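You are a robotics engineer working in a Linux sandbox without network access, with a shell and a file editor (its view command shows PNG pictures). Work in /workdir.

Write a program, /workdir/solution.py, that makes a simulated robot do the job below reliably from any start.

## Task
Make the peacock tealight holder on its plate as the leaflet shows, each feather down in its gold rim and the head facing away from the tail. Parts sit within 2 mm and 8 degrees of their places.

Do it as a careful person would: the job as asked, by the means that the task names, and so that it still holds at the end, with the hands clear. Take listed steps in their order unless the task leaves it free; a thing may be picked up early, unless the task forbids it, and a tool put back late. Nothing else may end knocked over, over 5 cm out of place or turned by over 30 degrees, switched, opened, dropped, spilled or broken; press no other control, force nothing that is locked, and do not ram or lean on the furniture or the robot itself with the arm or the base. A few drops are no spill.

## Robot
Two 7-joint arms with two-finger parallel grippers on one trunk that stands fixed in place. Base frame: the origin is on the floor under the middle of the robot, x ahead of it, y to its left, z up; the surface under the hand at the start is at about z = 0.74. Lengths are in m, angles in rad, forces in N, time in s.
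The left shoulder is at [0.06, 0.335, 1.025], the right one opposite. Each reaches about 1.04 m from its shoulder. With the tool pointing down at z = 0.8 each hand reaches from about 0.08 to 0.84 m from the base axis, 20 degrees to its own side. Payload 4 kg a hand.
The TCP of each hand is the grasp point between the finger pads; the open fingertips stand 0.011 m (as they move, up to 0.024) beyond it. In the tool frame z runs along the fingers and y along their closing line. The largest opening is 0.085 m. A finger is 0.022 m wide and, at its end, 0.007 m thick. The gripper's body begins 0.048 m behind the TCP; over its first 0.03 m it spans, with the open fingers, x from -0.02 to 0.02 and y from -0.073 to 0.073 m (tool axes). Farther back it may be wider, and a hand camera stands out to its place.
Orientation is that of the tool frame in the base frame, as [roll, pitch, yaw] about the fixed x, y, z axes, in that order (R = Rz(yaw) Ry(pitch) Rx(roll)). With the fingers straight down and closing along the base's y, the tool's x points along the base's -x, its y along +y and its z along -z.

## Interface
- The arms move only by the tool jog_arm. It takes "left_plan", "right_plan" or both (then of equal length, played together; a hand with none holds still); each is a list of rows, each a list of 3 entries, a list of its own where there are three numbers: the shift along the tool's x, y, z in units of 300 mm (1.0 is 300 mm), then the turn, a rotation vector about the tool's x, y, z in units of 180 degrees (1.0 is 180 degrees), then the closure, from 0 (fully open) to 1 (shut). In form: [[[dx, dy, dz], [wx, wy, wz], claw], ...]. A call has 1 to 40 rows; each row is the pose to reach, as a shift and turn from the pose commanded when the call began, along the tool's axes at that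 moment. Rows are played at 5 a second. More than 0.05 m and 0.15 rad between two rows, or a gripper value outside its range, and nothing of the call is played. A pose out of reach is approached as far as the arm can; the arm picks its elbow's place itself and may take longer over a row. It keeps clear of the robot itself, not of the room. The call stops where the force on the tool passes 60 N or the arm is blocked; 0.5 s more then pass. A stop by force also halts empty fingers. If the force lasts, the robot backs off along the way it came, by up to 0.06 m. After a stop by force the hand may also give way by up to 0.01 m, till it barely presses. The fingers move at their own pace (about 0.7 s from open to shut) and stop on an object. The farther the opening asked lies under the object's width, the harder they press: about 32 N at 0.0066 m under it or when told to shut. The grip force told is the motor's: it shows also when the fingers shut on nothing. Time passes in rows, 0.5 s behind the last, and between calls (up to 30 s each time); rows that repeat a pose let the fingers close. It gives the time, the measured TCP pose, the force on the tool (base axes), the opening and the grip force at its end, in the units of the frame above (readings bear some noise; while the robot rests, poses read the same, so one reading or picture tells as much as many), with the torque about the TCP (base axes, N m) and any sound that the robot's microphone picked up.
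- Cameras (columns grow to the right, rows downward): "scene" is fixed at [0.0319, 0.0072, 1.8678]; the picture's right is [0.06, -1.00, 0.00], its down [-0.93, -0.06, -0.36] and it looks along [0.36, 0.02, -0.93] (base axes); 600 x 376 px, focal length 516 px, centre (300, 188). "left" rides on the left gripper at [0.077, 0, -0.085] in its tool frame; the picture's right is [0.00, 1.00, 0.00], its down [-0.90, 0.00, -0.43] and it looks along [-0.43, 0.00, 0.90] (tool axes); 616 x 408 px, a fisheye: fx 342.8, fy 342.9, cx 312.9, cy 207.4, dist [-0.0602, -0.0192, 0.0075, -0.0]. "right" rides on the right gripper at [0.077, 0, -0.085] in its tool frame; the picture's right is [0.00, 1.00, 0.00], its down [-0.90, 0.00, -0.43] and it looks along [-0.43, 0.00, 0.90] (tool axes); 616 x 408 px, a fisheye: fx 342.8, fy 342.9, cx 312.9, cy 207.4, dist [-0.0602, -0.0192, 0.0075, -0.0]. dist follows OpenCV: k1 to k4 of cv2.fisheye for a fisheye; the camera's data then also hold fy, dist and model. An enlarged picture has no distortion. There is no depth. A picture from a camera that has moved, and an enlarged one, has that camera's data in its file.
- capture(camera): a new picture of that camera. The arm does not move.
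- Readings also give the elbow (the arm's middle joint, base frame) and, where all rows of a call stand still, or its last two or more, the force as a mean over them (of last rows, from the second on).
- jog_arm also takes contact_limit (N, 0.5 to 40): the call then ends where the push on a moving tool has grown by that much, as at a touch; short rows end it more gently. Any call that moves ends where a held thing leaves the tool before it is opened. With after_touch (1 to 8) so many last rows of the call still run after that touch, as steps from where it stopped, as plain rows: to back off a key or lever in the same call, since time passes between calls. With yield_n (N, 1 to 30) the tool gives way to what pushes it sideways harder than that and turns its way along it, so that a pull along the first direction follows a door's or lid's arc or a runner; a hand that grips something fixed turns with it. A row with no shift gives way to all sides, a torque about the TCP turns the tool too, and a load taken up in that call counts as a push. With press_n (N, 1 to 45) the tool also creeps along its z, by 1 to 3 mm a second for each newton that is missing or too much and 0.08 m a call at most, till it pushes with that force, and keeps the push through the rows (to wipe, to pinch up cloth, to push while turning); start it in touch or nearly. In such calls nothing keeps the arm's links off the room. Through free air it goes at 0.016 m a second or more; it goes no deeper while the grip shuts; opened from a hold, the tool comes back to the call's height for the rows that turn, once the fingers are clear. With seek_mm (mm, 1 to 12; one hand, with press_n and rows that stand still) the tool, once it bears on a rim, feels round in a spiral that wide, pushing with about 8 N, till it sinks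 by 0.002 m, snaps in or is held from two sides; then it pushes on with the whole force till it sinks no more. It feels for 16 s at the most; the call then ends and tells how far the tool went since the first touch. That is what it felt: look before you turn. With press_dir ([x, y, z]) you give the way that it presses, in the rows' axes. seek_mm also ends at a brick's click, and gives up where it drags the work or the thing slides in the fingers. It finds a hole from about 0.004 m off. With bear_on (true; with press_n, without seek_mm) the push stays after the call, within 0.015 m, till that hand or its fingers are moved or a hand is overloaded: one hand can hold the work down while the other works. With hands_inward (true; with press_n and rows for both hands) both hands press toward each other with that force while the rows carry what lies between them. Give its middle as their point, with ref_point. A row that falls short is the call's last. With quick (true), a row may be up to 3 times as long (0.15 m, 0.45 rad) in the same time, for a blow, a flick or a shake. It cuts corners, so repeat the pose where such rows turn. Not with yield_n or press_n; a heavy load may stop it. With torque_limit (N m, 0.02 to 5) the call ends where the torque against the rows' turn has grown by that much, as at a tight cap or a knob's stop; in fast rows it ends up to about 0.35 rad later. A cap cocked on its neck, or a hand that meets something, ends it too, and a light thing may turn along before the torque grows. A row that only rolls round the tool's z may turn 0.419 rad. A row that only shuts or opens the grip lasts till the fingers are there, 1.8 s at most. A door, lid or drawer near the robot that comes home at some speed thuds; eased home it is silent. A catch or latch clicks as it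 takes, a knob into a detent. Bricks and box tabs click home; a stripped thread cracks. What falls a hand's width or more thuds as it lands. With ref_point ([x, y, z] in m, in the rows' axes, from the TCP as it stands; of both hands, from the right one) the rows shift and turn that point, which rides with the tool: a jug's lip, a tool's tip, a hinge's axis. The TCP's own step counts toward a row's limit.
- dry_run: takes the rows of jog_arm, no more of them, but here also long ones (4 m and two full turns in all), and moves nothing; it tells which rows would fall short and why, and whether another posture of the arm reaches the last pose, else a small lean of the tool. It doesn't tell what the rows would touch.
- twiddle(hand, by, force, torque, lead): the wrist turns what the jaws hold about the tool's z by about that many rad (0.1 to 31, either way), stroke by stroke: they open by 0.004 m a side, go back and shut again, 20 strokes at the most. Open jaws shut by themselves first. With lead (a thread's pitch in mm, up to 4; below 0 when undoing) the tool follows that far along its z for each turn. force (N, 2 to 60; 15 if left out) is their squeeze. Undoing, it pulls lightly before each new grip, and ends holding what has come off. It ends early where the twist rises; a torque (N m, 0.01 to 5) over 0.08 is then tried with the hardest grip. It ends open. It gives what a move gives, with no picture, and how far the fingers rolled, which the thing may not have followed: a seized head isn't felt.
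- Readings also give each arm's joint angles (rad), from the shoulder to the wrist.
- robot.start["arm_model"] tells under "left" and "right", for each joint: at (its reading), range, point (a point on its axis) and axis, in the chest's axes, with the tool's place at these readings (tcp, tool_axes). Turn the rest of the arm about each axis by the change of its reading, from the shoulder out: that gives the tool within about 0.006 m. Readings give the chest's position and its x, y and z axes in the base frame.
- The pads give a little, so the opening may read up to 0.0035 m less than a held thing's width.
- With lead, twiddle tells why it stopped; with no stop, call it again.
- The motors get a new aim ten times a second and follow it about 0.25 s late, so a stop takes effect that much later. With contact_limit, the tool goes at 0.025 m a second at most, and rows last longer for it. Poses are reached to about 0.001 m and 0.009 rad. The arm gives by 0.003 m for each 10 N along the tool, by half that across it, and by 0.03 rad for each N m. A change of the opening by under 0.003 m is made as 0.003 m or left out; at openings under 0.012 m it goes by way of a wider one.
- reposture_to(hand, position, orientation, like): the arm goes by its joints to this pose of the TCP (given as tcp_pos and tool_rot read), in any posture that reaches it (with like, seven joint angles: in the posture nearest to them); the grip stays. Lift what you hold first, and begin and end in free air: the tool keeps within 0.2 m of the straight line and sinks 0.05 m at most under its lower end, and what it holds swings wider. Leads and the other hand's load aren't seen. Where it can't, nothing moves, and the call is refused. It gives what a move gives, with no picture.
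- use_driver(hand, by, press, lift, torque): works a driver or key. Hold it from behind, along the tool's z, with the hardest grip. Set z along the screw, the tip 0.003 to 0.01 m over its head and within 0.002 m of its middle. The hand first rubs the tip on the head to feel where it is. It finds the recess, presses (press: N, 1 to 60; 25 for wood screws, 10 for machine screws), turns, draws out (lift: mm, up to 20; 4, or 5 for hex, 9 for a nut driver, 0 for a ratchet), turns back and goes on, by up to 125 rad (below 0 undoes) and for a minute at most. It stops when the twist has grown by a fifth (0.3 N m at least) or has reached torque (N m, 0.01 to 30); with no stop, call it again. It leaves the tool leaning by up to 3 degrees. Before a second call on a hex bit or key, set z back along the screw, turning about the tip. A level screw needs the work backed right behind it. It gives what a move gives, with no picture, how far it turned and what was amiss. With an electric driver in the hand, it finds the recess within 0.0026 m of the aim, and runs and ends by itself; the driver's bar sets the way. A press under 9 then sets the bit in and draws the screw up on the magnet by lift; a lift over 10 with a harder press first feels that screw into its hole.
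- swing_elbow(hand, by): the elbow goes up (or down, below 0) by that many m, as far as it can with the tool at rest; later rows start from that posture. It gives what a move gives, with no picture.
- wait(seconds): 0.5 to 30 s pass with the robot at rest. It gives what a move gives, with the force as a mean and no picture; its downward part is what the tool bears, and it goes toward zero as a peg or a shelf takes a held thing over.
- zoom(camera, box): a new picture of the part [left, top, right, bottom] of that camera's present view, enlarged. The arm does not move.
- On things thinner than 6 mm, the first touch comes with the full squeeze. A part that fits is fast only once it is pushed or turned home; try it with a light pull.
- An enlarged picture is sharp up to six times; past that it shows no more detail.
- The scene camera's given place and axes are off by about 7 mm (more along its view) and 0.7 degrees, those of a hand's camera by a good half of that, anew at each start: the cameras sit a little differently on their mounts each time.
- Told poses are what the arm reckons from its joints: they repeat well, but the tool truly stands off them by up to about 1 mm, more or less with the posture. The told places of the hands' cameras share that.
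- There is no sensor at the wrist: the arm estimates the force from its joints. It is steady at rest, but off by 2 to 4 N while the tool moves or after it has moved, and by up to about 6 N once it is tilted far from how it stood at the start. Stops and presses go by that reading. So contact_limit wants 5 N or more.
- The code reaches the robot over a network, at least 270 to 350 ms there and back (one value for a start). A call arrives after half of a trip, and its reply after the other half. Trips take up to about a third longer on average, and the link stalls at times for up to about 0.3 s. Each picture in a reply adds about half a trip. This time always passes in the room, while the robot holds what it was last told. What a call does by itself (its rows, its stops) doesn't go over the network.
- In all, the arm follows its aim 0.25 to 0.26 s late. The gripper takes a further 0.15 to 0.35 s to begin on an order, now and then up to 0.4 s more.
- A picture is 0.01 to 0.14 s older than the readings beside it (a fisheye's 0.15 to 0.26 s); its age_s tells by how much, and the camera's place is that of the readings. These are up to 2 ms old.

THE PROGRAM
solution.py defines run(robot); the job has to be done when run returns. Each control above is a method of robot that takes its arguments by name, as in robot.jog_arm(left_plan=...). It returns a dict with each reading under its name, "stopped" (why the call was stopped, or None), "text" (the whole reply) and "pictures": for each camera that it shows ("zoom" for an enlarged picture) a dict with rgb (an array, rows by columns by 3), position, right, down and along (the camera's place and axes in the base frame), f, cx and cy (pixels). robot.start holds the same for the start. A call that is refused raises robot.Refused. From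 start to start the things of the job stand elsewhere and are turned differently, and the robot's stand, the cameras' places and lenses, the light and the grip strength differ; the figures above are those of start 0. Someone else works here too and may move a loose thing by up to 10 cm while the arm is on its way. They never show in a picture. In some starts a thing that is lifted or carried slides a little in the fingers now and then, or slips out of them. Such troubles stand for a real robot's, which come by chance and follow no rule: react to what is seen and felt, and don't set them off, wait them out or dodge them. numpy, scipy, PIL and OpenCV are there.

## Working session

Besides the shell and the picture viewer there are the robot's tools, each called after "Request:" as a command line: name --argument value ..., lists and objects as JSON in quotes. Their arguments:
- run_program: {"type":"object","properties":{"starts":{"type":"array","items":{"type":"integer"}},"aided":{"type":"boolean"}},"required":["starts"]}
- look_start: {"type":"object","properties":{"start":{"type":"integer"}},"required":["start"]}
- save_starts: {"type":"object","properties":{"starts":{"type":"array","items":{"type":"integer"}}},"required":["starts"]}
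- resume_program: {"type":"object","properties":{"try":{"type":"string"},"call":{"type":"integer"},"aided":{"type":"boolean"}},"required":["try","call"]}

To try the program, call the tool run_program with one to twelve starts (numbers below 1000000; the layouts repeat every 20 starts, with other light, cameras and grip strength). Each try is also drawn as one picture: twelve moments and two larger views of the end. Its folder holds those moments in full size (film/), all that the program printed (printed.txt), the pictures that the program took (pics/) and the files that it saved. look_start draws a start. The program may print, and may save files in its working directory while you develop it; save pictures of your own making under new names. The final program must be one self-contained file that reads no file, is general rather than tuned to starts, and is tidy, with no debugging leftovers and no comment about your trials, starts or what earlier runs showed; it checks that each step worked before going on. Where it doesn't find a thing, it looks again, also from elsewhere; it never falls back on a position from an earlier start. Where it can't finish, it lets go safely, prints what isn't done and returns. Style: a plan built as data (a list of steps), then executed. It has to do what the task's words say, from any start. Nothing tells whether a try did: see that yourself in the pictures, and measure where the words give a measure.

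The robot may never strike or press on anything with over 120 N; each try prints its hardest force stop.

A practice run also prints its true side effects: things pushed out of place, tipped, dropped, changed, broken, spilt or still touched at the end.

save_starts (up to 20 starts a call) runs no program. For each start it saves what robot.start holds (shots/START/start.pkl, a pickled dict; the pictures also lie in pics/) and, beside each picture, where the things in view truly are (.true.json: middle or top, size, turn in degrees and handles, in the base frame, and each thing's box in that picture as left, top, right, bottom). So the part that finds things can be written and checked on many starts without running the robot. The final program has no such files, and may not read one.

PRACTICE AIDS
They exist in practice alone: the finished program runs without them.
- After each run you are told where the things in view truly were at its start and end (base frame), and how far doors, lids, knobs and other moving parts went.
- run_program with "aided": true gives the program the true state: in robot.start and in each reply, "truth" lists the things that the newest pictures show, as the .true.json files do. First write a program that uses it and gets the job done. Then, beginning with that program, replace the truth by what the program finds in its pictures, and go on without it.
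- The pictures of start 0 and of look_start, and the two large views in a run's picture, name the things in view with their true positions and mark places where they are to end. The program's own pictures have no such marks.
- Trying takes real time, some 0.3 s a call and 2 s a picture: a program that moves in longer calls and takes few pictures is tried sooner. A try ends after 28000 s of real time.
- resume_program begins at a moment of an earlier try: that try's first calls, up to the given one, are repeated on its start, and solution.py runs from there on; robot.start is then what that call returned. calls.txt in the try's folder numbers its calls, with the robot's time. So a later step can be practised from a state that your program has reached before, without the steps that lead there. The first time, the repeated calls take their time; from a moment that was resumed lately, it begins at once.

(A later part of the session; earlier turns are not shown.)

```bash
cd /workdir; cat src/30_view.py src/35_fit.py
```

```text
# ---------------------------------------------------------------- pictures

CAMERA = pose(spin([0, -25.48 * DEG, 0]) @ spin([0, 0, np.pi / 2]), (0.0768, 0.0, -0.0845))
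WIDE_BOX = (70, 0, 556, 370)

# Per colour: the middle and half-width of its hue in degrees, and the chroma at which it begins.
HUES = {"green": (150, 38, 0.30), "teal": (212, 23, 0.38), "blue": (258, 22, 0.32), "purple": (306, 25, 0.32),
        "red": (3, 28, 0.22), "gold": (91, 21, 0.34), "wood": (58, 20, 0.13)}


def ramp(value, middle, width):
    return np.clip((value - middle) / width + 0.5, 0, 1)


def sample(mask, pixels):
    """The mask at these pixels; outside the picture its nearest border counts."""
    at = np.clip(np.round(pixels).astype(int), 0, np.array(mask.shape[::-1]) - 1)
    return mask[at[..., 1], at[..., 0]]


def disc(radius):
    size = 2 * max(int(round(radius)), 1) + 1
    return cv2.getStructuringElement(cv2.MORPH_ELLIPSE, (size, size))


@dataclass
class Lens:
    """What calibration finds for one hand camera: the errors of its mount and its height, and its colour of the felt."""
    mount: np.ndarray = field(default_factory=lambda: np.eye(4))
    grey: np.ndarray = field(default_factory=lambda: np.array([155.0, 145.0, 121.0]))
    lift: float = 0.0


class Image:
    """A white-balanced picture with maps, from 0 to 1, of how much each pixel is of a colour."""

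    def __init__(self, rgb, cell):
        self.rgb, self.cell = rgb.astype(np.float32), cell
        self.maps = {}

    @cached_property
    def tone(self):
        r, g, b = cv2.split(np.log(cv2.GaussianBlur(self.rgb, (0, 0), 0.8) + 12))
        u, v = (r - g) / 2 ** 0.5, (r + g - 2 * b) / 6 ** 0.5
        return np.degrees(np.arctan2(v, u)), np.hypot(u, v), (r + g + b) / 3 - np.log(140)

    def map(self, colour):
        if colour not in self.maps:
            self.maps[colour] = self.compute(colour).astype(np.float32)
        return self.maps[colour]

    def compute(self, colour):
        hue, chroma, light = self.tone
        if colour == "any":
            return np.log(cv2.GaussianBlur(self.rgb, (0, 0), 1.0) + 20)
        if colour == "shine":
            return cv2.GaussianBlur(self.rgb[..., 1] - 0.5 * self.rgb[..., 2], (0, 0), 0.6) / 60
        if colour == "dark":
            return np.clip(-np.log(cv2.GaussianBlur(self.rgb.max(2), (0, 0), 0.8) / 128 + 0.2), -0.1, 0.7) / 0.6
        if colour == "shade":
            return np.clip(-np.log(cv2.GaussianBlur(self.rgb[..., 0], (0, 0), 0.8) / 128 + 0.12), 0.3, 2) / 2
        if colour == "felt":
            return ramp(-chroma, -0.13, 0.1) * ramp(light, -0.85, 0.2)
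        if colour == "paper":
            return ramp(-chroma, -0.14, 0.12) * ramp(light, 0.0, 0.3)
        if colour == "white":
            scale = self.cell / (8 * MM)
            small = cv2.resize(np.clip(light * 80 + 160, 0, 255).astype(np.uint8), None, fx=scale, fy=scale,
                               interpolation=cv2.INTER_AREA)
            around = cv2.resize(cv2.medianBlur(small, 13).astype(np.float32), light.shape[::-1]) / 80 - 2
            return ramp(light - around, 0.25, 0.25) * ramp(-chroma, -0.22, 0.1) * ramp(light, -0.05, 0.2)
        middle, half, start = HUES[colour]
        off = np.abs((hue - middle + 180) % 360 - 180)
        likeness = ramp(chroma, start, 0.6 * start) * ramp(-off, -half, 8)
        if colour == "gold":
            r, g, b = cv2.split(self.rgb)
            return np.maximum(likeness, ramp(g, 180, 20) * ramp(g - b, 10, 12) * ramp(g - 0.75 * r - 0.25 * b, 0, 8))
        return likeness

    def blobs(self, colour, allowed):
        """The outer contours of the patches of a colour, with small gaps closed."""
        mask = ((self.map(colour) > 0.5) & allowed).astype(np.uint8)
        mask = cv2.morphologyEx(mask, cv2.MORPH_CLOSE, disc(1.5 * MM / self.cell))
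        if self.cell < 0.8 * MM:
            mask = cv2.morphologyEx(mask, cv2.MORPH_OPEN, disc(0.9 * MM / self.cell))
        contours = cv2.findContours(mask, cv2.RETR_EXTERNAL, cv2.CHAIN_APPROX_NONE)[0]
        return [c[:, 0] for c in contours if cv2.contourArea(cv2.convexHull(c)) * self.cell ** 2 > 60 * MM ** 2]


class View(Image):
    """An enlarged (pinhole) picture of a hand camera, with the place it was taken from."""

    def __init__(self, picture, lens, opening, distance):
        self.picture, self.lens, self.opening, self.distance = picture, lens, opening, distance
        self.raw = picture["rgb"]
        super().__init__(self.raw * (128 / lens.grey), distance / picture["f"])
        self.f = picture["f"]
        self.centre = np.array([picture["cx"], picture["cy"]]) - 0.5
        axes = np.array([picture["right"], picture["down"], picture["along"]]).T
        self.told = pose(Rotation.from_matrix(axes).as_matrix(), picture["position"] + UP * lens.lift)
        self.tool = self.told @ inv(CAMERA)

    def balanced(self):
        """The same view with the lens's present white balance."""
        return View(self.picture, self.lens, self.opening, self.distance)

    @property
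    def camera(self):
        return self.told @ self.lens.mount

    @property
    def eye(self):
        return self.camera[:3, 3]

    def project(self, points):
        q = moved(inv(self.camera), points)
        return q[..., :2] / np.maximum(q[..., 2:], 0.01) * self.f + self.centre

    def rays(self, pixels):
        flat = (np.asarray(pixels, float) - self.centre) / self.f
        return np.concatenate([flat, np.ones_like(flat[..., :1])], -1) @ self.camera[:3, :3].T

    def on_level(self, pixels, z):
        """Where the rays through these pixels meet the level z."""
        rays = self.rays(pixels)
        return self.eye + rays * (z - self.eye[2]) / np.minimum(rays[..., 2:], -1e-3)

    def contains(self, pixels, border=2):
        size = np.array(self.raw.shape[1::-1])
        return ((pixels >= border) & (pixels <= size - 1 - border)).all(-1)

    def across(self, T, points, tangents, outward):
        """The pixels of edge points and the edges' outward normals in the picture."""
        pixels = self.project(moved(T, points))
        along = unit(self.project(moved(T, points + 1e-4 * tangents)) - pixels)
        normals = along[:, ::-1] * (1, -1)
        out = self.project(moved(T, points + 1e-4 * unit(outward))) - pixels
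        return pixels, normals * np.sign((normals * out).sum(1))[:, None]

    def cover(self, bodies, margin=0):
        """The mask of the pixels that convex bodies cover, grown by a margin in pixels."""
        mask = np.zeros(self.raw.shape[:2], np.uint8)
        for body in bodies:
            hull = cv2.convexHull(np.clip(self.project(body), -3e4, 3e4).astype(np.float32))
            cv2.fillConvexPoly(mask, np.round(hull * 16).astype(np.int32), 1, shift=4)
        return (cv2.dilate(mask, disc(margin)) if margin else mask) > 0

    def gripper(self):
        """The mask of the hand's own fingers."""
        return self.cover([moved(self.tool, body) for body in gripper_bodies(self.opening)], self.f / 70)


class Overhead(Image):
    """Views laid flat on one level and seen from above; each spot comes from the nearest camera."""

    def __init__(self, views, blind, low, high, level, cell):
        self.low, self.level = np.array(low, float), level
        x, y = np.meshgrid(*(np.arange(a, b, cell) for a, b in zip(low, high)))
        self.points = np.dstack([x, y, np.full_like(x, level)])
        nearest = np.full(x.shape, np.inf)
        rgb = np.full(self.points.shape, 128, np.float32)
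        for view in views:
            pixels = view.project(self.points).astype(np.float32)
            distance = np.linalg.norm(self.points - view.eye, axis=2)
            better = view.contains(pixels) & ~sample(blind(view), pixels) & (distance < nearest)
            smooth = cv2.GaussianBlur(view.raw * (128 / view.lens.grey).astype(np.float32), (0, 0), 0.4 * max(cell / view.cell, 0.5))
            rgb[better] = cv2.remap(smooth, pixels, None, cv2.INTER_LINEAR)[better]
            nearest[better] = distance[better]
        self.seen = np.isfinite(nearest)
        super().__init__(rgb, cell)

    def place(self, pixels):
        pixels = np.asarray(pixels, float)
        return np.concatenate([pixels * self.cell + self.low, np.full_like(pixels[..., :1], self.level)], -1)


# ---------------------------------------------------------------- fitting shapes to pictures

FREE = (0.05, 0.05, 0.05, 1.0, 1.0, 1.0)
SLIDING = (0.02, 0.02, 1e-5, 1e-4, 1e-4, 0.2)


@dataclass
class Fit:
    pose: np.ndarray
    support: float = 0.0        # the share of the expected outline that was found
    expected: int = 0           # how many of its points should have been in view
    information: np.ndarray = None


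def find_edges(view, colour, pixels, normals, reach, exact):
    """How far along each normal, in pixels, the colour ends (or any colour changes most), and how sharply.

    With exact, the edge is then set on the steepest change of the picture itself.
    """
    step = 0.75
    width = int(np.clip(reach / 3, 2, 1.4 * MM / view.cell + 2) / step)
    count = int(reach / step) + width + 4
    offsets = np.arange(-count, count + 1) * step
    lines = (pixels[:, None] + normals[:, None] * offsets[:, None]).astype(np.float32)

    def profile(layer):
        return cv2.remap(layer, lines, None, cv2.INTER_LINEAR, borderMode=cv2.BORDER_REPLICATE)

    def peak(values, width):
        sums = np.cumsum(values, 1)
        drop = (2 * sums[:, width:-width] - sums[:, :-2 * width] - sums[:, 2 * width:]) / width
        drop = np.linalg.norm(drop, axis=2) if drop.ndim > 2 else drop
        at = offsets[width:-width] + step / 2
        best = (drop * np.exp(-0.6 * (at / reach) ** 2) * (np.abs(at) <= reach))[:, 1:-1].argmax(1) + 1
        before, top, after = (drop[np.arange(len(drop)), best + k] for k in (-1, 0, 1))
        return at[best] + step * np.clip((before - after) / np.minimum(2 * (before - 2 * top + after), -1e-6), -1, 1), top

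    found, sharpness = peak(profile(view.map(colour)), width)
    if exact:
        rgb = profile(view.rgb)
        inside, outside = (rgb[:, np.abs(offsets - side * 2.5) < 1.6].mean(1) for side in (-1, 1))
        found = peak((rgb * unit(inside - outside)[:, None]).sum(2), 2)[0]
    return found, sharpness


def stiffness_of(give, axes):
    """The spring that holds a pose, from how far it may give along and about the axes."""
    both = np.kron(np.eye(2), axes)
    return both @ np.diag(1 / np.square(give)) @ both.T


def settle(points, normals, levels, T, start, stiffness, slack):
    """Moves T so that its points come onto their planes (normal . x = level); outliers are ignored."""
    for _ in range(5):
        gaps = (moved(T, points) * normals).sum(1) - levels
        local = normals @ T[:3, :3]
        jacobian = np.c_[local, np.cross(points, local)]
        weights = 1 / (1 + (gaps / slack) ** 2) ** 1.5 / (2 * slack) ** 2
        information = (jacobian.T * weights) @ jacobian
        pull = (jacobian.T * weights) @ gaps + stiffness @ untwist(inv(start) @ T)
        T = T @ twist(-np.linalg.solve(information + stiffness, pull))
    return T, (moved(T, points) * normals).sum(1) - levels, information


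def align(model, colour, views, start, reach, give=FREE, blind=None, exact=True, axes=np.eye(3)):
    """Fits a model's outline to the edges in the views, searching within reach of the pose start.

    give is how far the pose may stray along and about the axes; blind(view) masks what is hidden.
    """
    stiffness = stiffness_of(give, start[:3, :3].T @ axes)
    T, finest = start, max(0.4 * MM, 2 * max(view.cell for view in views))
    masks = [blind(view) if blind else None for view in views]
    reaches = [reach] + list(np.geomspace(reach, finest, max(int(np.log(reach / finest) / 0.45), 0) + 2)) + [finest]
    for stage, reach in enumerate(reaches):
        points, normals, levels, expected = [], [], [], 0
        for view, mask in zip(views, masks):
            outline = model.outline(view, T)
            pixels, across = view.across(T, *outline)
            shown = view.contains(pixels, 5) & (True if mask is None else ~sample(mask, pixels))
            if not shown.any():
                continue
            pixels, across = pixels[shown], across[shown]
            offsets, sharpness = find_edges(view, colour, pixels, across, reach / view.cell,
                                            exact and stage >= len(reaches) - 2)
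            edge, clear = pixels + across * offsets[:, None], sharpness > 0.12
            planes = unit(np.cross(view.rays(edge), view.rays(edge + across[:, ::-1] * (1, -1))))[clear]
            points.append(outline[0][shown][clear])
            normals.append(planes)
            levels.append(planes @ view.eye)
            expected += len(pixels)
        if sum(map(len, points)) < 15:
            return Fit(start, 0.0, expected)
        T, gaps, information = settle(np.vstack(points), np.vstack(normals), np.concatenate(levels),
                                      T, start, stiffness, 0.4 * reach)
    return Fit(T, (np.abs(gaps) < 0.75 * finest).sum() / expected, expected, information)


def best_of(fits):
    return max(fits, key=lambda fit: fit.support)


def orientations(form):
    """Rotations spread over all that look different for this form of part."""
    count = 600 if form == "round" else 200
    z = 1 - 2 * np.arange(count) / count
    around = np.arange(count) * 2.39996
    ups = np.c_[np.sqrt(1 - z ** 2) * np.cos(around), np.sqrt(1 - z ** 2) * np.sin(around), z]
    tilts = [rotation_onto(UP, up) for up in ups if form == "head" or up[2] > -0.05]
    yaws = [0.0] if form == "round" else np.arange(0, 360, 15) * DEG
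    return np.array([tilt @ spin(UP * yaw) for tilt in tilts for yaw in yaws], np.float32)


ORIENTATIONS = {form: orientations(form) for form in ("feather", "round", "head")}


def poses_within(kind, views, contours):
    """The poses, best first, in which the part fills the hulls of its patches in two or more views."""
    normals, levels = [], []
    directions = circle(1.0, n=28)[:, :2]
    for view, contour in zip(views, contours):
        edge = directions * ((contour @ directions.T).max(0)[:, None] + 0.5)
        planes = unit(np.cross(view.rays(edge), view.rays(edge + directions[:, ::-1] * (1, -1))))
        planes *= np.sign(((view.rays(edge + directions) - view.rays(edge)) * planes).sum(1))[:, None]
        normals.append(planes)
        levels.append(planes @ view.eye)
    normals, levels = np.vstack(normals), np.concatenate(levels)
    points, rotations = kind.shape.points, ORIENTATIONS[kind.form]
    corners = points[ConvexHull(points, qhull_options="QJ").vertices].astype(np.float32)
    turned = normals.astype(np.float32) @ rotations
    room = levels - np.concatenate([(chunk @ corners.T).max(2) for chunk in np.array_split(turned, 24)])
    places = room @ np.linalg.pinv(normals).T
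    misfit = np.abs(room - places @ normals.T).mean(1)
    results, damping = [], stiffness_of([0.02] * 3 + [0.2] * 3, np.eye(3))
    for _ in range(6):
        best = misfit.argmin()
        T = pose(Rotation.from_matrix(rotations[best]).as_matrix(), places[best])
        for slack in (3, 2, 1.5, 1, 1, 0.7):
            touching = corners[(normals @ T[:3, :3] @ corners.T).argmax(1)].astype(float)
            T, gaps, _ = settle(touching, normals, levels, T, T, damping, slack * MM)
        results.append((float(np.minimum(np.abs(gaps), 3 * MM).mean()), T))
        misfit[(rotations * rotations[best]).sum((1, 2)) > 1 + 2 * np.cos(35 * DEG)] = np.inf
    return sorted(results, key=lambda result: result[0])


def calibrate(lens, plate_views, finger_view, plate):
    """Finds the camera's mount from views of the plate and of the fingers; returns the plate's pose and the misfit."""
    jitter = np.diag(np.square([0.3 * MM] * 3 + [0.001] * 3))
    offsets = sorted(lattice(*[np.arange(-2, 3) * 7 * MM] * 3), key=span)

    def sighting(model, colour, view, start, reach, **options):
        """The model's pose in the camera's frame, and the weight that it deserves."""
        fit = Fit(start)
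        for offset in offsets:
            if fit.support < 0.85:
                fit = best_of([fit, align(model, colour, [view], start @ shift(*offset), reach, **options)])
        if fit.support < 0.65:
            raise Trouble("the plate or the fingers were not seen clearly")
        covariance = np.linalg.inv(6 * fit.information + np.eye(6)) + jitter
        return inv(view.camera) @ fit.pose, np.linalg.cholesky(np.linalg.inv(covariance)).T

    def unpack(x):
        return twist(x[:6]), plate @ shift(*x[6:9]) @ turn("z", x[9])

    def residuals(x):
        mount, place = unpack(x)
        return np.concatenate([weight @ untwist(inv(place) @ told @ mount @ seen) for told, seen, weight in plates]
                              + [weight @ untwist(CAMERA @ mount @ seen) for seen, weight in pads] + [x[:6] / 0.008])

    for reach, finger_views in ((7 * MM, []), (3.5 * MM, [finger_view]), (2 * MM, [finger_view])):
        plates = [(view.told, *sighting(PLATE_EDGES, "shine", view, plate, reach, blind=View.gripper, exact=False))
                  for view in plate_views]
        pads = [sighting(pad_edges(view.opening), "dark", view, view.tool, reach, give=[0.01] * 6) for view in finger_views]
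        solution = least_squares(residuals, np.zeros(10), x_scale=1e-3)
        lens.mount, plate = unpack(solution.x)
    return plate, float(np.abs(solution.fun).max())
```

```bash
cd /workdir; cat src/40_arm.py src/50_world.py src/55_route.py
```

```text
# ---------------------------------------------------------------- the arms

class Chain:
    """Kinematics of one arm, from the model in robot.start."""

    def __init__(self, start, side):
        model = start["arm_model"][side]
        chest = pose(np.array(start["chest axes"]).T, start["chest position"])
        self.zero = np.array(model["at"])
        self.limits = np.array(model["range"])
        self.points = moved(chest, model["point"])
        self.axes = unit(np.array(model["axis"]) @ chest[:3, :3].T)
        self.tool = chest @ pose(Rotation.from_matrix(np.array(model["tool_axes"]).T).as_matrix(), model["tcp"])
        self.shoulder = self.points[1]

    def forward(self, joints):
        """The tool's pose and the Jacobian."""
        T, points, axes = np.eye(4), np.empty((7, 3)), np.empty((7, 3))
        for i, (point, axis) in enumerate(zip(self.points, self.axes)):
            points[i], axes[i] = T[:3, :3] @ point + T[:3, 3], T[:3, :3] @ axis
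            rotation = spin(axis * (joints[i] - self.zero[i]))
            T = T @ pose(rotation, point - rotation @ point)
        T = T @ self.tool
        return T, np.vstack([np.cross(axes, T[:3, 3] - points).T, axes.T])

    def converge(self, joints, goal):
        joints = joints.copy()
        for _ in range(30):
            T, jacobian = self.forward(joints)
            error = np.r_[goal[:3, 3] - T[:3, 3], cv2.Rodrigues(goal[:3, :3] @ T[:3, :3].T)[0].ravel()]
            if span(error) < 1e-4:
                return (joints + np.pi) % (2 * np.pi) - np.pi
            jacobian[:, 2] = 0
            step = jacobian.T @ np.linalg.solve(jacobian @ jacobian.T + 1e-4 * np.eye(6), error)
            joints += step * min(1.0, 0.5 / np.abs(step).max())
        return None

    def allows(self, joints):
        """Whether a posture keeps off the joints' limits."""
        return bool(((joints > self.limits[:, 0] + 0.05) & (joints < self.limits[:, 1] - 0.05)).all() and joints[3] > 0.25)

    def solve(self, goal):
        """An elbow-up posture for the pose, away from joint limits and singularities, or None."""
        wrist = moved(goal, [0, 0, -0.31]) - self.shoulder
        if not 0.30 < span(wrist) < 0.725:
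            return None
        for swivel in (0.0, 0.35, -0.35, 0.7, -0.7):
            joints = np.array([0.0, 0.6, swivel, 1.5, 0.0, 1.1, 0.0])
            T = self.forward(joints)[0]
            bearing = heading(wrist) - heading(T[:3, 3] - self.shoulder)
            joints[0] = ((bearing + np.pi) % (2 * np.pi) - np.pi) * np.sign(self.axes[0, 2])
            T, jacobian = self.forward(joints)
            joints[6] = heading(T[:3, :3].T @ goal[:3, 0]) * np.sign(jacobian[3:, 6] @ T[:3, 2])
            joints = self.converge(joints, goal)
            if joints is None:
                continue
            slack = np.minimum(joints - self.limits[:, 0], self.limits[:, 1] - joints)
            if slack.min() > 0.12 and slack[6] > 0.2 and joints[3] > 0.35 and joints[5] > 0.3 and abs(joints[4]) < 2.0:
                return joints
        return None


class Arm:
    """One arm with its gripper and hand camera."""

    def __init__(self, robot, side):
        self.robot, self.side = robot, side
        self.chain = Chain(robot.start, side)
        self.lens = Lens()
        self.closure = 0.0
        self.load = None
        self.bias = np.zeros(3)     # from where the tool reads to where its camera's place puts it
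        self.read(robot.start)
        self.aim = self.tcp

    def read(self, reply):
        told = {name[len(self.side) + 1:]: value for name, value in reply.items() if name.startswith(self.side + "_")}
        self.tcp = pose(Rotation.from_euler("xyz", told["tool_rot"]).as_matrix(), told["tcp_pos"] + self.bias)
        self.joints = np.array(told["joint angles"])
        self.opening = told["gripper_width"]
        self.force, self.squeeze = np.array(told["wrist_force"]), told["gripper_force"]
        self.stopped = reply["stopped"]

    def arrive(self, reply, goal):
        """Takes in a move's reply; says whether the move ran to its end."""
        self.read(reply)
        done = not self.stopped and span(self.tcp[:3, 3] - goal[:3, 3]) < 6 * MM
        self.aim = goal if done else self.tcp
        return done

    def hop(self, goal, joints, splits=2):
        """Goes by the joints to the pose, in the posture given; a refused move is tried in halves."""
        try:
            reply = self.robot.reposture_to(
                hand=self.side, position=(goal[:3, 3] - self.bias).tolist(), like=joints.tolist(),
                orientation=Rotation.from_matrix(goal[:3, :3]).as_euler("xyz").tolist())
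        except self.robot.Refused as refusal:
            if not splits:
                raise Trouble(f"the {self.side} arm cannot go there: {refusal}") from None
            middle = (self.joints + joints) / 2
            return self.hop(self.chain.forward(middle)[0], middle, splits - 1) and self.hop(goal, joints, splits - 1)
        return self.arrive(reply, goal)

    def glide(self, goal, pace=0.03, rest=0, **options):
        """Goes in a straight line to the pose, in rows no longer than pace."""
        way = untwist(inv(self.aim) @ goal)
        count = int(np.clip(np.ceil(max(span(way[:3]) / pace, span(way[3:]) / 0.1)), 1, 40 - rest))
        shares = np.r_[np.arange(1, count + 1) / count, np.ones(rest)]
        rows = [[(way[:3] * s / 0.3).tolist(), (way[3:] * s / np.pi).tolist(), self.closure] for s in shares]
        try:
            reply = self.robot.jog_arm(**{self.side + "_plan": rows}, **options)
        except self.robot.Refused as refusal:
            raise Trouble(f"the {self.side} arm cannot go there: {refusal}") from None
        return self.arrive(reply, goal)

    def set_opening(self, opening):
        closure = float(np.clip(1 - opening / FULL_OPENING, 0, 1))
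        if closure != self.closure:
            self.closure = closure
            self.glide(self.aim, rest=1)

    @property
    def gripping(self):
        """Whether the fingers, which are never told to shut fully, press on something."""
        return self.squeeze > 1.0

    def extent(self):
        """Points on the hand and on what it holds, in the tool frame."""
        load = [moved(self.load.pose, self.load.kind.body)] if self.load else []
        return np.vstack([hand_points(self.opening), finger_points(self.opening, 0)] + load)

    def look(self, point=None, radius=0.0):
        """A picture of the ball of that radius round the point, or a wide one."""
        box, distance = WIDE_BOX, 0.45
        if point is not None:
            q = moved(inv(self.aim @ CAMERA @ self.lens.mount), point)
            off = np.arctan2(span(q[:2]), q[2])
            middle = np.array([313, 207]) + 343 * off * (1 - 0.06 * off ** 2 - 0.02 * off ** 4) * unit(q[:2])
            middle = np.clip(middle, 20, (596, 388))
            half = max(343 * np.arctan2(radius, span(q)), 35)
            box, distance = np.clip(np.r_[middle - half, middle + half], 0, (616, 408, 616, 408)), q[2]
        reply = self.robot.zoom(camera=self.side, box=[int(v) for v in box])
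        view = View(reply["pictures"]["zoom"], self.lens, self.opening, distance)
        error = view.tool[:3, 3] - self.tcp[:3, 3]
        self.bias, self.aim, self.tcp = self.bias + error, shift(*error) @ self.aim, shift(*error) @ self.tcp
        return view


# ---------------------------------------------------------------- what is on the table

MAT_HALF = np.array([0.150, 0.350])
LEAFLET_HALF, LEAFLET_LENGTH, LEAFLET_LEAN = 0.21, 0.305, 30 * DEG
LEAFLET = Solid(moved(turn("y", LEAFLET_LEAN), lattice((0,), (-LEAFLET_HALF, LEAFLET_HALF), (0.004, LEAFLET_LENGTH))))
FELT = Solid(lattice(*[(3 * MM - half, half - 3 * MM) for half in MAT_HALF], (0,)))
AREA = (np.array([0.0, -1.0]), np.array([1.15, 0.9]))
WALL_BEYOND_MAT = 0.28


@dataclass(eq=False)
class Thing:
    """A loose thing; its pose is known once it has been looked at closely."""
    kind: Kind
    place: np.ndarray
    pose: np.ndarray = None
    distance: float = 0.0       # from how near it has been seen
    sightings: int = 1
    support: float = 0.8        # how well its pose fitted the pictures
    failures: int = 0


def rectangle(x0, x1, y0, y1):
    return lattice((x0, x1), (y0, y1), (0,))


def match(overhead, evidence, patches, yaws):
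    """The level pose at which weighted patches best match the evidence, and the score out of 1."""
    half = int(max(np.linalg.norm(points[:, :2], axis=1).max() for points, _ in patches) / overhead.cell) + 1
    padded = np.pad(evidence * overhead.seen, half).astype(np.float32)
    best = (-1.0, None)
    for yaw in yaws:
        template = np.zeros((2 * half + 1,) * 2, np.float32)
        for points, weight in patches:
            corners = moved(turn("z", yaw), points)[:, :2] / overhead.cell + half
            cv2.fillConvexPoly(template, cv2.convexHull(np.round(corners * 16).astype(np.int32)), weight, shift=4)
        _, score, _, at = cv2.minMaxLoc(cv2.matchTemplate(padded, template / np.abs(template).sum(), cv2.TM_CCORR))
        if score > best[0]:
            best = (score, pose(None, overhead.place(at)) @ turn("z", yaw))
    return best[1], best[0]


def recognise(view, colour, contour, level):
    """The loose thing that a patch of colour may be, or None."""
    hull = cv2.convexHull(contour)
    middle, sides, _ = cv2.minAreaRect((view.on_level(hull[:, 0], level)[:, :2] / MM).astype(np.float32))
    short, long = np.sort(sides) + view.cell / MM
    inside = cv2.fillConvexPoly(np.zeros(view.raw.shape[:2], np.uint8), hull, 1) > 0
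    own = inside & (view.map(colour) > 0.5)
    filled, light = own.sum() / inside.sum(), np.percentile(view.tone[2][own], 30)
    if colour == "gold":
        kind = None if long < 36 or long > 90 or short < 18 else CUP if filled > 0.6 else GOLD_BANGLE
    elif colour == "white":
        kind = TEALIGHT if 28 < long < 50 and short > 18 and filled > 0.7 else None
    elif colour == "purple":
        kind = PURPLE_BANGLE if long > 35 else None
    elif colour == "wood":
        kind = STAND if 18 < long < 38 and short > 14 else None
    elif colour == "blue" and (long > 48 or light < -1.5):
        kind = HEAD if 18 < long < 130 else None
    else:
        kind = {"green": GREEN, "teal": TEAL, "blue": BLUE}[colour] if 12 < long < 80 and short > 7 else None
    place = np.r_[np.array(middle) * MM, level]
    return kind and Thing(kind, place, distance=span(place - view.eye))


class Relief:
    """The height of whatever stands on each spot of the table."""
    CELL = 1 * MM

    def __init__(self, table, bodies):
        heights = np.full(np.round((AREA[1] - AREA[0]) / self.CELL).astype(int)[::-1], table, np.float32)
        for body in sorted(bodies, key=lambda body: body[:, 2].max()):
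            corners = np.round((body[:, :2] - AREA[0]) / self.CELL * 16).astype(np.int32)
            cv2.fillConvexPoly(heights, cv2.convexHull(corners), float(body[:, 2].max()), shift=4)
        self.layers = {0: heights}

    def gap(self, points, margin):
        """How far the lowest of the points (last but one axis) stays above the things within a margin of it."""
        cells = round(margin / self.CELL)
        if cells not in self.layers:
            self.layers[cells] = cv2.dilate(self.layers[0], np.ones((2 * cells + 1,) * 2))
        return (points[..., 2] - sample(self.layers[cells], (points[..., :2] - AREA[0]) / self.CELL)).min(-1)


class World:
    """What the cameras have found so far."""

    def __init__(self):
        self.table = 0.74
        self.plate = self.mat = self.leaflet = None
        self.things = []
        self.seated = {}        # slot -> pose in the plate's frame

    @property
    def felt(self):
        return self.table + MAT_THICKNESS

    def on_plate(self, point):
        outline = cv2.convexHull(PLATE_OUTLINE[:, :2].astype(np.float32))
        return cv2.pointPolygonTest(outline, moved(inv(self.plate), point)[:2].tolist(), False) > 0

    def forget(self, thing):
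        self.things = [other for other in self.things if other is not thing]

    def add(self, thing):
        """Notes an examined thing in place of the earlier sightings of it."""
        body = cv2.convexHull(self.body_of(thing)[:, :2].astype(np.float32))
        self.things = [other for other in self.things if other.kind.colour != thing.kind.colour
                       or cv2.pointPolygonTest(body, other.place[:2].tolist(), True) < -8 * MM] + [thing]

    def ground(self, point):
        """The height of the table, mat or plate under a point."""
        if self.on_plate(point):
            return self.plate[2, 3]
        return self.felt if (np.abs(moved(inv(self.mat), point)[:2]) < MAT_HALF + 5 * MM).all() else self.table

    def body_of(self, thing):
        if thing.pose is not None:
            return moved(thing.pose, thing.kind.body)
        return thing.place * (1, 1, 0) + circle(thing.kind.radius, self.ground(thing.place) + np.ptp(thing.kind.body[:, 2]) + 2 * MM)

    def seated_bodies(self, but=None):
        return [moved(self.plate @ T, slot.kind.body) for slot, T in self.seated.items() if slot is not but]

    def leaflet_body(self):
        foot = rectangle(-0.004, 0.19, -LEAFLET_HALF - 0.004, LEAFLET_HALF + 0.004)
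        top = LEAFLET.points[LEAFLET.points[:, 2] > 0.1] * (1, 1.03, 1.03)
        return moved(self.leaflet, np.vstack([foot, top]))

    def relief(self, without=None):
        """The obstacles, leaving out one loose thing; before the survey, anything may be as tall as the leaflet."""
        if self.plate is None:
            return Relief(self.table + LEAFLET_LENGTH * np.cos(LEAFLET_LEAN), [])
        bodies = [moved(self.mat, rectangle(*(np.outer(MAT_HALF + 1 * MM, (-1, 1)).ravel()))), moved(self.plate, PLATE_OUTLINE)]
        bodies += [moved(self.plate, body) for body in PLATE_FITTINGS] + self.seated_bodies()
        bodies += [self.body_of(thing) for thing in self.things if without is None or not (
            thing is without or thing.pose is None and span((thing.place - without.place)[:2]) < 0.7 * without.kind.radius)]
        bodies += [moved(self.mat, rectangle(-1, 1, -1.5, -MAT_HALF[1] - WALL_BEYOND_MAT) + UP)]
        if self.leaflet is not None:
            side = LEAFLET_HALF + 3 * MM
            for rise in np.arange(0.01, LEAFLET_LENGTH * np.cos(LEAFLET_LEAN) + 0.02, 0.01):
                strip = rectangle((rise - 0.01) * np.tan(LEAFLET_LEAN) - 6 * MM, 0.2, -side, side)
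                bodies.append(moved(self.leaflet, strip + UP * rise))
        return Relief(self.table, bodies)

    def blind(self, view):
        """The pixels in which the table cannot be seen."""
        if self.leaflet is None:
            return view.gripper()
        return view.gripper() | view.cover([self.leaflet_body()], 2)

    def fixtures(self, view, colour, but=None):
        """The pixels where that colour belongs to the plate or to what is already seated on it."""
        bodies = [moved(self.plate @ T, slot.kind.body) for slot, T in self.seated.items()
                  if slot is not but and (slot.kind.colour == colour or colour in ("gold", "white"))]
        if colour in ("gold", "white"):
            bodies += [moved(self.plate, body) for body in PLATE_FITTINGS]
        if colour == "wood":
            felt = view.cover([moved(self.mat, FELT.points * (0.97, 0.985, 1))])
            return ~felt | view.cover([moved(self.plate, PLATE_OUTLINE * 1.05)])
        return view.cover(bodies, 2.0 * MM / view.cell + 1)

    def find_plate(self, views):
        """Finds the plate roughly, by its red outline; says whether it did."""
        overhead = Overhead(views, self.blind, *AREA, self.felt + PLATE_THICKNESS, 4 * MM)
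        evidence = overhead.map("red") - np.maximum(overhead.map("felt"), overhead.map("wood"))
        plate, score = match(overhead, evidence, [(PLATE_OUTLINE * 1.2, -1.0), (PLATE_OUTLINE, 1.0)], np.arange(0, 360, 4) * DEG)
        if score > 0.35:
            self.plate = plate
        return score > 0.35

    def find_furniture(self, views):
        """Finds the mat and the leaflet."""
        overhead = Overhead(views, View.gripper, *AREA, self.felt, 3 * MM)
        wood, (x, y) = overhead.map("wood"), MAT_HALF
        patches = [(rectangle(-x - 0.03, x + 0.03, -y - 0.03, y + 0.03), -1.0), (rectangle(-x, x, -y, y), 1.0),
                   (rectangle(0.03 - x, x - 0.03, 0.03 - y, y - 0.03), 0.1)]
        mat, score = match(overhead, 1 - 2 * wood, patches, np.arange(-45, 46, 1.5) * DEG)
        if score < 0.4:
            raise Trouble("the mat was not found")
        self.mat = align(FELT, "felt", views, mat, 8 * MM, SLIDING, View.gripper).pose

        on_mat = (np.abs(moved(inv(self.mat), overhead.points)[..., :2]) < MAT_HALF + 3 * MM).all(-1)
        near = np.linalg.norm(overhead.points - self.mat[:3, 3], axis=2) < 0.5
        evidence = ((1 - wood) * ramp(overhead.tone[2], -0.3, 0.4) - wood) * (near & ~on_mat)
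        y = LEAFLET_HALF
        patches = [(rectangle(-0.025, 0.05, -y - 0.06, y + 0.06), -1.0), (rectangle(0, 0.05, -y, y), 1.0)]
        leaflet, score = match(overhead, evidence, patches, heading(self.mat[:3, 0]) + np.arange(-45, 46, 1.5) * DEG)
        if score < 0.45:
            raise Trouble("the leaflet was not found")
        self.leaflet = align(LEAFLET, "paper", views, raised(leaflet, -MAT_THICKNESS), 20 * MM, SLIDING, View.gripper).pose

    def sightings(self, view, colour, but=None):
        """The things of a colour that a view shows whole, each with its contour."""
        blind, found = self.blind(view), []
        edge = cv2.dilate(blind.astype(np.uint8), disc(2)) > 0
        for contour in view.blobs(colour, ~blind & ~self.fixtures(view, colour, but)):
            if not view.contains(contour).all() or sample(edge, contour).mean() > 0.15:
                continue
            rough = view.on_level(contour.mean(0), self.felt)
            if (np.abs(moved(inv(self.mat), rough)[:2]) < MAT_HALF + 0.24).all():
                thing = recognise(view, colour, contour, self.ground(rough) + 7 * MM)
                found += [(thing, contour)] if thing else []
        return found

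    def same(self, view, old, new, contour):
        """Whether a new sighting is of a thing that is already known."""
        slack = 0.015 * new.distance + 3 * MM
        if old.pose is None:
            return span((new.place - old.place)[:2]) < 0.6 * max(old.kind.radius, new.kind.radius) + slack
        outline = cv2.convexHull(view.project(self.body_of(old)).astype(np.float32))
        return cv2.pointPolygonTest(outline, contour.mean(0).tolist(), True) > -slack * view.f / new.distance

    def notice(self, view):
        """Brings the list of loose things up to date with a view."""
        blind = cv2.dilate(self.blind(view).astype(np.uint8), disc(0.02 / view.cell)) > 0
        missed = []
        for thing in self.things:
            rim = view.project(thing.place + circle(thing.kind.radius + 0.015, n=8))
            if span(thing.place - view.eye) < 0.32 and view.contains(rim).all() and not sample(blind, rim).any():
                missed.append(thing)
        for colour in ("green", "teal", "blue", "purple", "gold", "white", "wood"):
            for new, contour in self.sightings(view, colour):
                twins = [old for old in self.things if old.kind.colour == colour and self.same(view, old, new, contour)]
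                if not twins:
                    self.things.append(new)
                    continue
                old = min(twins, key=lambda old: span(new.place - old.place))
                old.sightings += 1
                missed = [thing for thing in missed if thing is not old]
                if old.pose is None and new.distance < old.distance:
                    old.kind, old.place, old.distance = new.kind, new.place, new.distance
        self.things = [thing for thing in self.things if thing not in missed]


# ---------------------------------------------------------------- ways through the air

NEAR, WIDE, FAR = 1 * MM, 7 * MM, 18 * MM       # margins for the fingers, the rest of the hand, and travel
HEADROOM = 15 * MM


def legs(chain, start, goal, depth=0):
    """Splits a move by the joints till it keeps near the straight line; gives its stops and the poses passed."""
    count = int(np.abs(goal - start).max() / 0.04) + 5
    passed = np.array([chain.forward(joints)[0] for joints in np.linspace(start, goal, count)])
    ends = passed[[0, -1], :3, 3]
    strays = np.linalg.norm(passed[:, :3, 3] - np.linspace(*ends, count), axis=1).max() > 0.14
    if not strays and passed[:, 2, 3].min() > ends[:, 2].min() - 0.015:
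        return [goal], passed
    middle = chain.converge((start + goal) / 2, pose(passed[count // 2, :3, :3], ends.mean(0)))
    if depth > 2 or middle is None or not chain.allows(middle):
        return None
    halves = [legs(chain, start, middle, depth + 1), legs(chain, middle, goal, depth + 1)]
    return None if None in halves else (halves[0][0] + halves[1][0], np.concatenate([halves[0][1], halves[1][1]]))


def swept(poses, points):
    return np.einsum("nij,pj->npi", poses[:, :3, :3], points) + poses[:, None, :3, 3]


def exits(arm, T, joints, relief):
    """Poses in free air that lie a straight glide from T, each with its distance and posture."""
    points, found = arm.extent(), []
    home = unit((arm.chain.shoulder - T[:3, 3]) * (1, 1, 0))
    least = min(relief.gap(moved(T, points), WIDE), 5 * MM) - 1 * MM
    for distance in (0.0, 0.02, 0.045, 0.08, 0.13, 0.2, 0.29):
        for way in (UP, unit(UP + home), unit(UP - home), unit(0.3 * UP + home)):
            glide = np.array([pose(None, way * part) @ T for part in np.linspace(0, distance, int(distance / 0.01) + 1)])
            if relief.gap(moved(glide[-1], points), FAR) < HEADROOM or relief.gap(swept(glide, points), WIDE).min() < least:
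                continue
            posture = arm.chain.converge(joints, glide[-1]) if distance else joints
            if not distance or posture is not None and arm.chain.allows(posture) and np.abs(posture - joints).max() < 1.3:
                found.append((distance, glide[-1], posture))
                break
    return found


def route(arm, goal, relief):
    """The lowest clear way to a pose: a list of poses, each with its posture, or with None for a glide."""
    posture = arm.chain.solve(goal)
    if posture is None:
        raise Trouble(f"a pose is out of the {arm.side} arm's reach")
    pairs = product(exits(arm, arm.aim, arm.joints, relief), exits(arm, goal, posture, relief))
    for (rise, start, first), (fall, end, last) in sorted(pairs, key=lambda pair: pair[0][0] + pair[1][0]):
        way = legs(arm.chain, first, last)
        if way and relief.gap(swept(way[1], arm.extent()), FAR).min() > HEADROOM - 5 * MM:
            hops = [(arm.chain.forward(joints)[0], joints) for joints in way[0][:-1]] + [(end, last)]
            return [(start, None)] * (rise > 0) + hops + [(goal, None)] * (fall > 0)
    raise Trouble(f"no clear way was found for the {arm.side} arm")


def swings(step):
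    """Turns about the vertical, the smallest first."""
    return np.array(sorted(range(step - 180, 181, step), key=abs)) * DEG


def handiest(arm, options):
    """Of lists of poses, the first in reach without a long turn of the wrist, else the first in reach, else None."""
    fallback = None
    for poses in options:
        posture = arm.chain.solve(poses[0])
        if posture is not None and all(arm.chain.solve(T) is not None for T in poses[1:]):
            if abs(posture[6] - arm.joints[6]) < 2.2:
                return poses
            fallback = fallback or poses
    return fallback


def viewpoint(point, side, tilt, slant, distance):
    """The tool's pose from which its camera sees the point, slanting off the tool's axis toward its x and y."""
    rotation = (tool_down((0, 0, 0), side) @ turn("y", tilt))[:3, :3]
    return pose(rotation, point + rotation @ (distance * unit(np.r_[slant, -1.0]) - CAMERA[:3, 3]))


def viewpoints(arm, point, slants, distance, relief, side=None, tilts=(0.0, 0.3, -0.3, 0.6, -0.6)):
    """One clear pose for each slant, with the camera as near as may be to a side (or to where it is); else None."""
    points, wanted = arm.extent(), heading(arm.aim[:3, 0]) if side is None else side
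    for tilt in tilts:
        options = ([viewpoint(point, wanted + swing, tilt, slant, distance) for slant in slants] for swing in swings(30))
        options = (poses for poses in options if all(relief.gap(moved(T, points), FAR) > HEADROOM for T in poses))
        poses = handiest(arm, options) if side is None else next(filter(None, (handiest(arm, [o]) for o in options)), None)
        if poses:
            return poses
    return None
```

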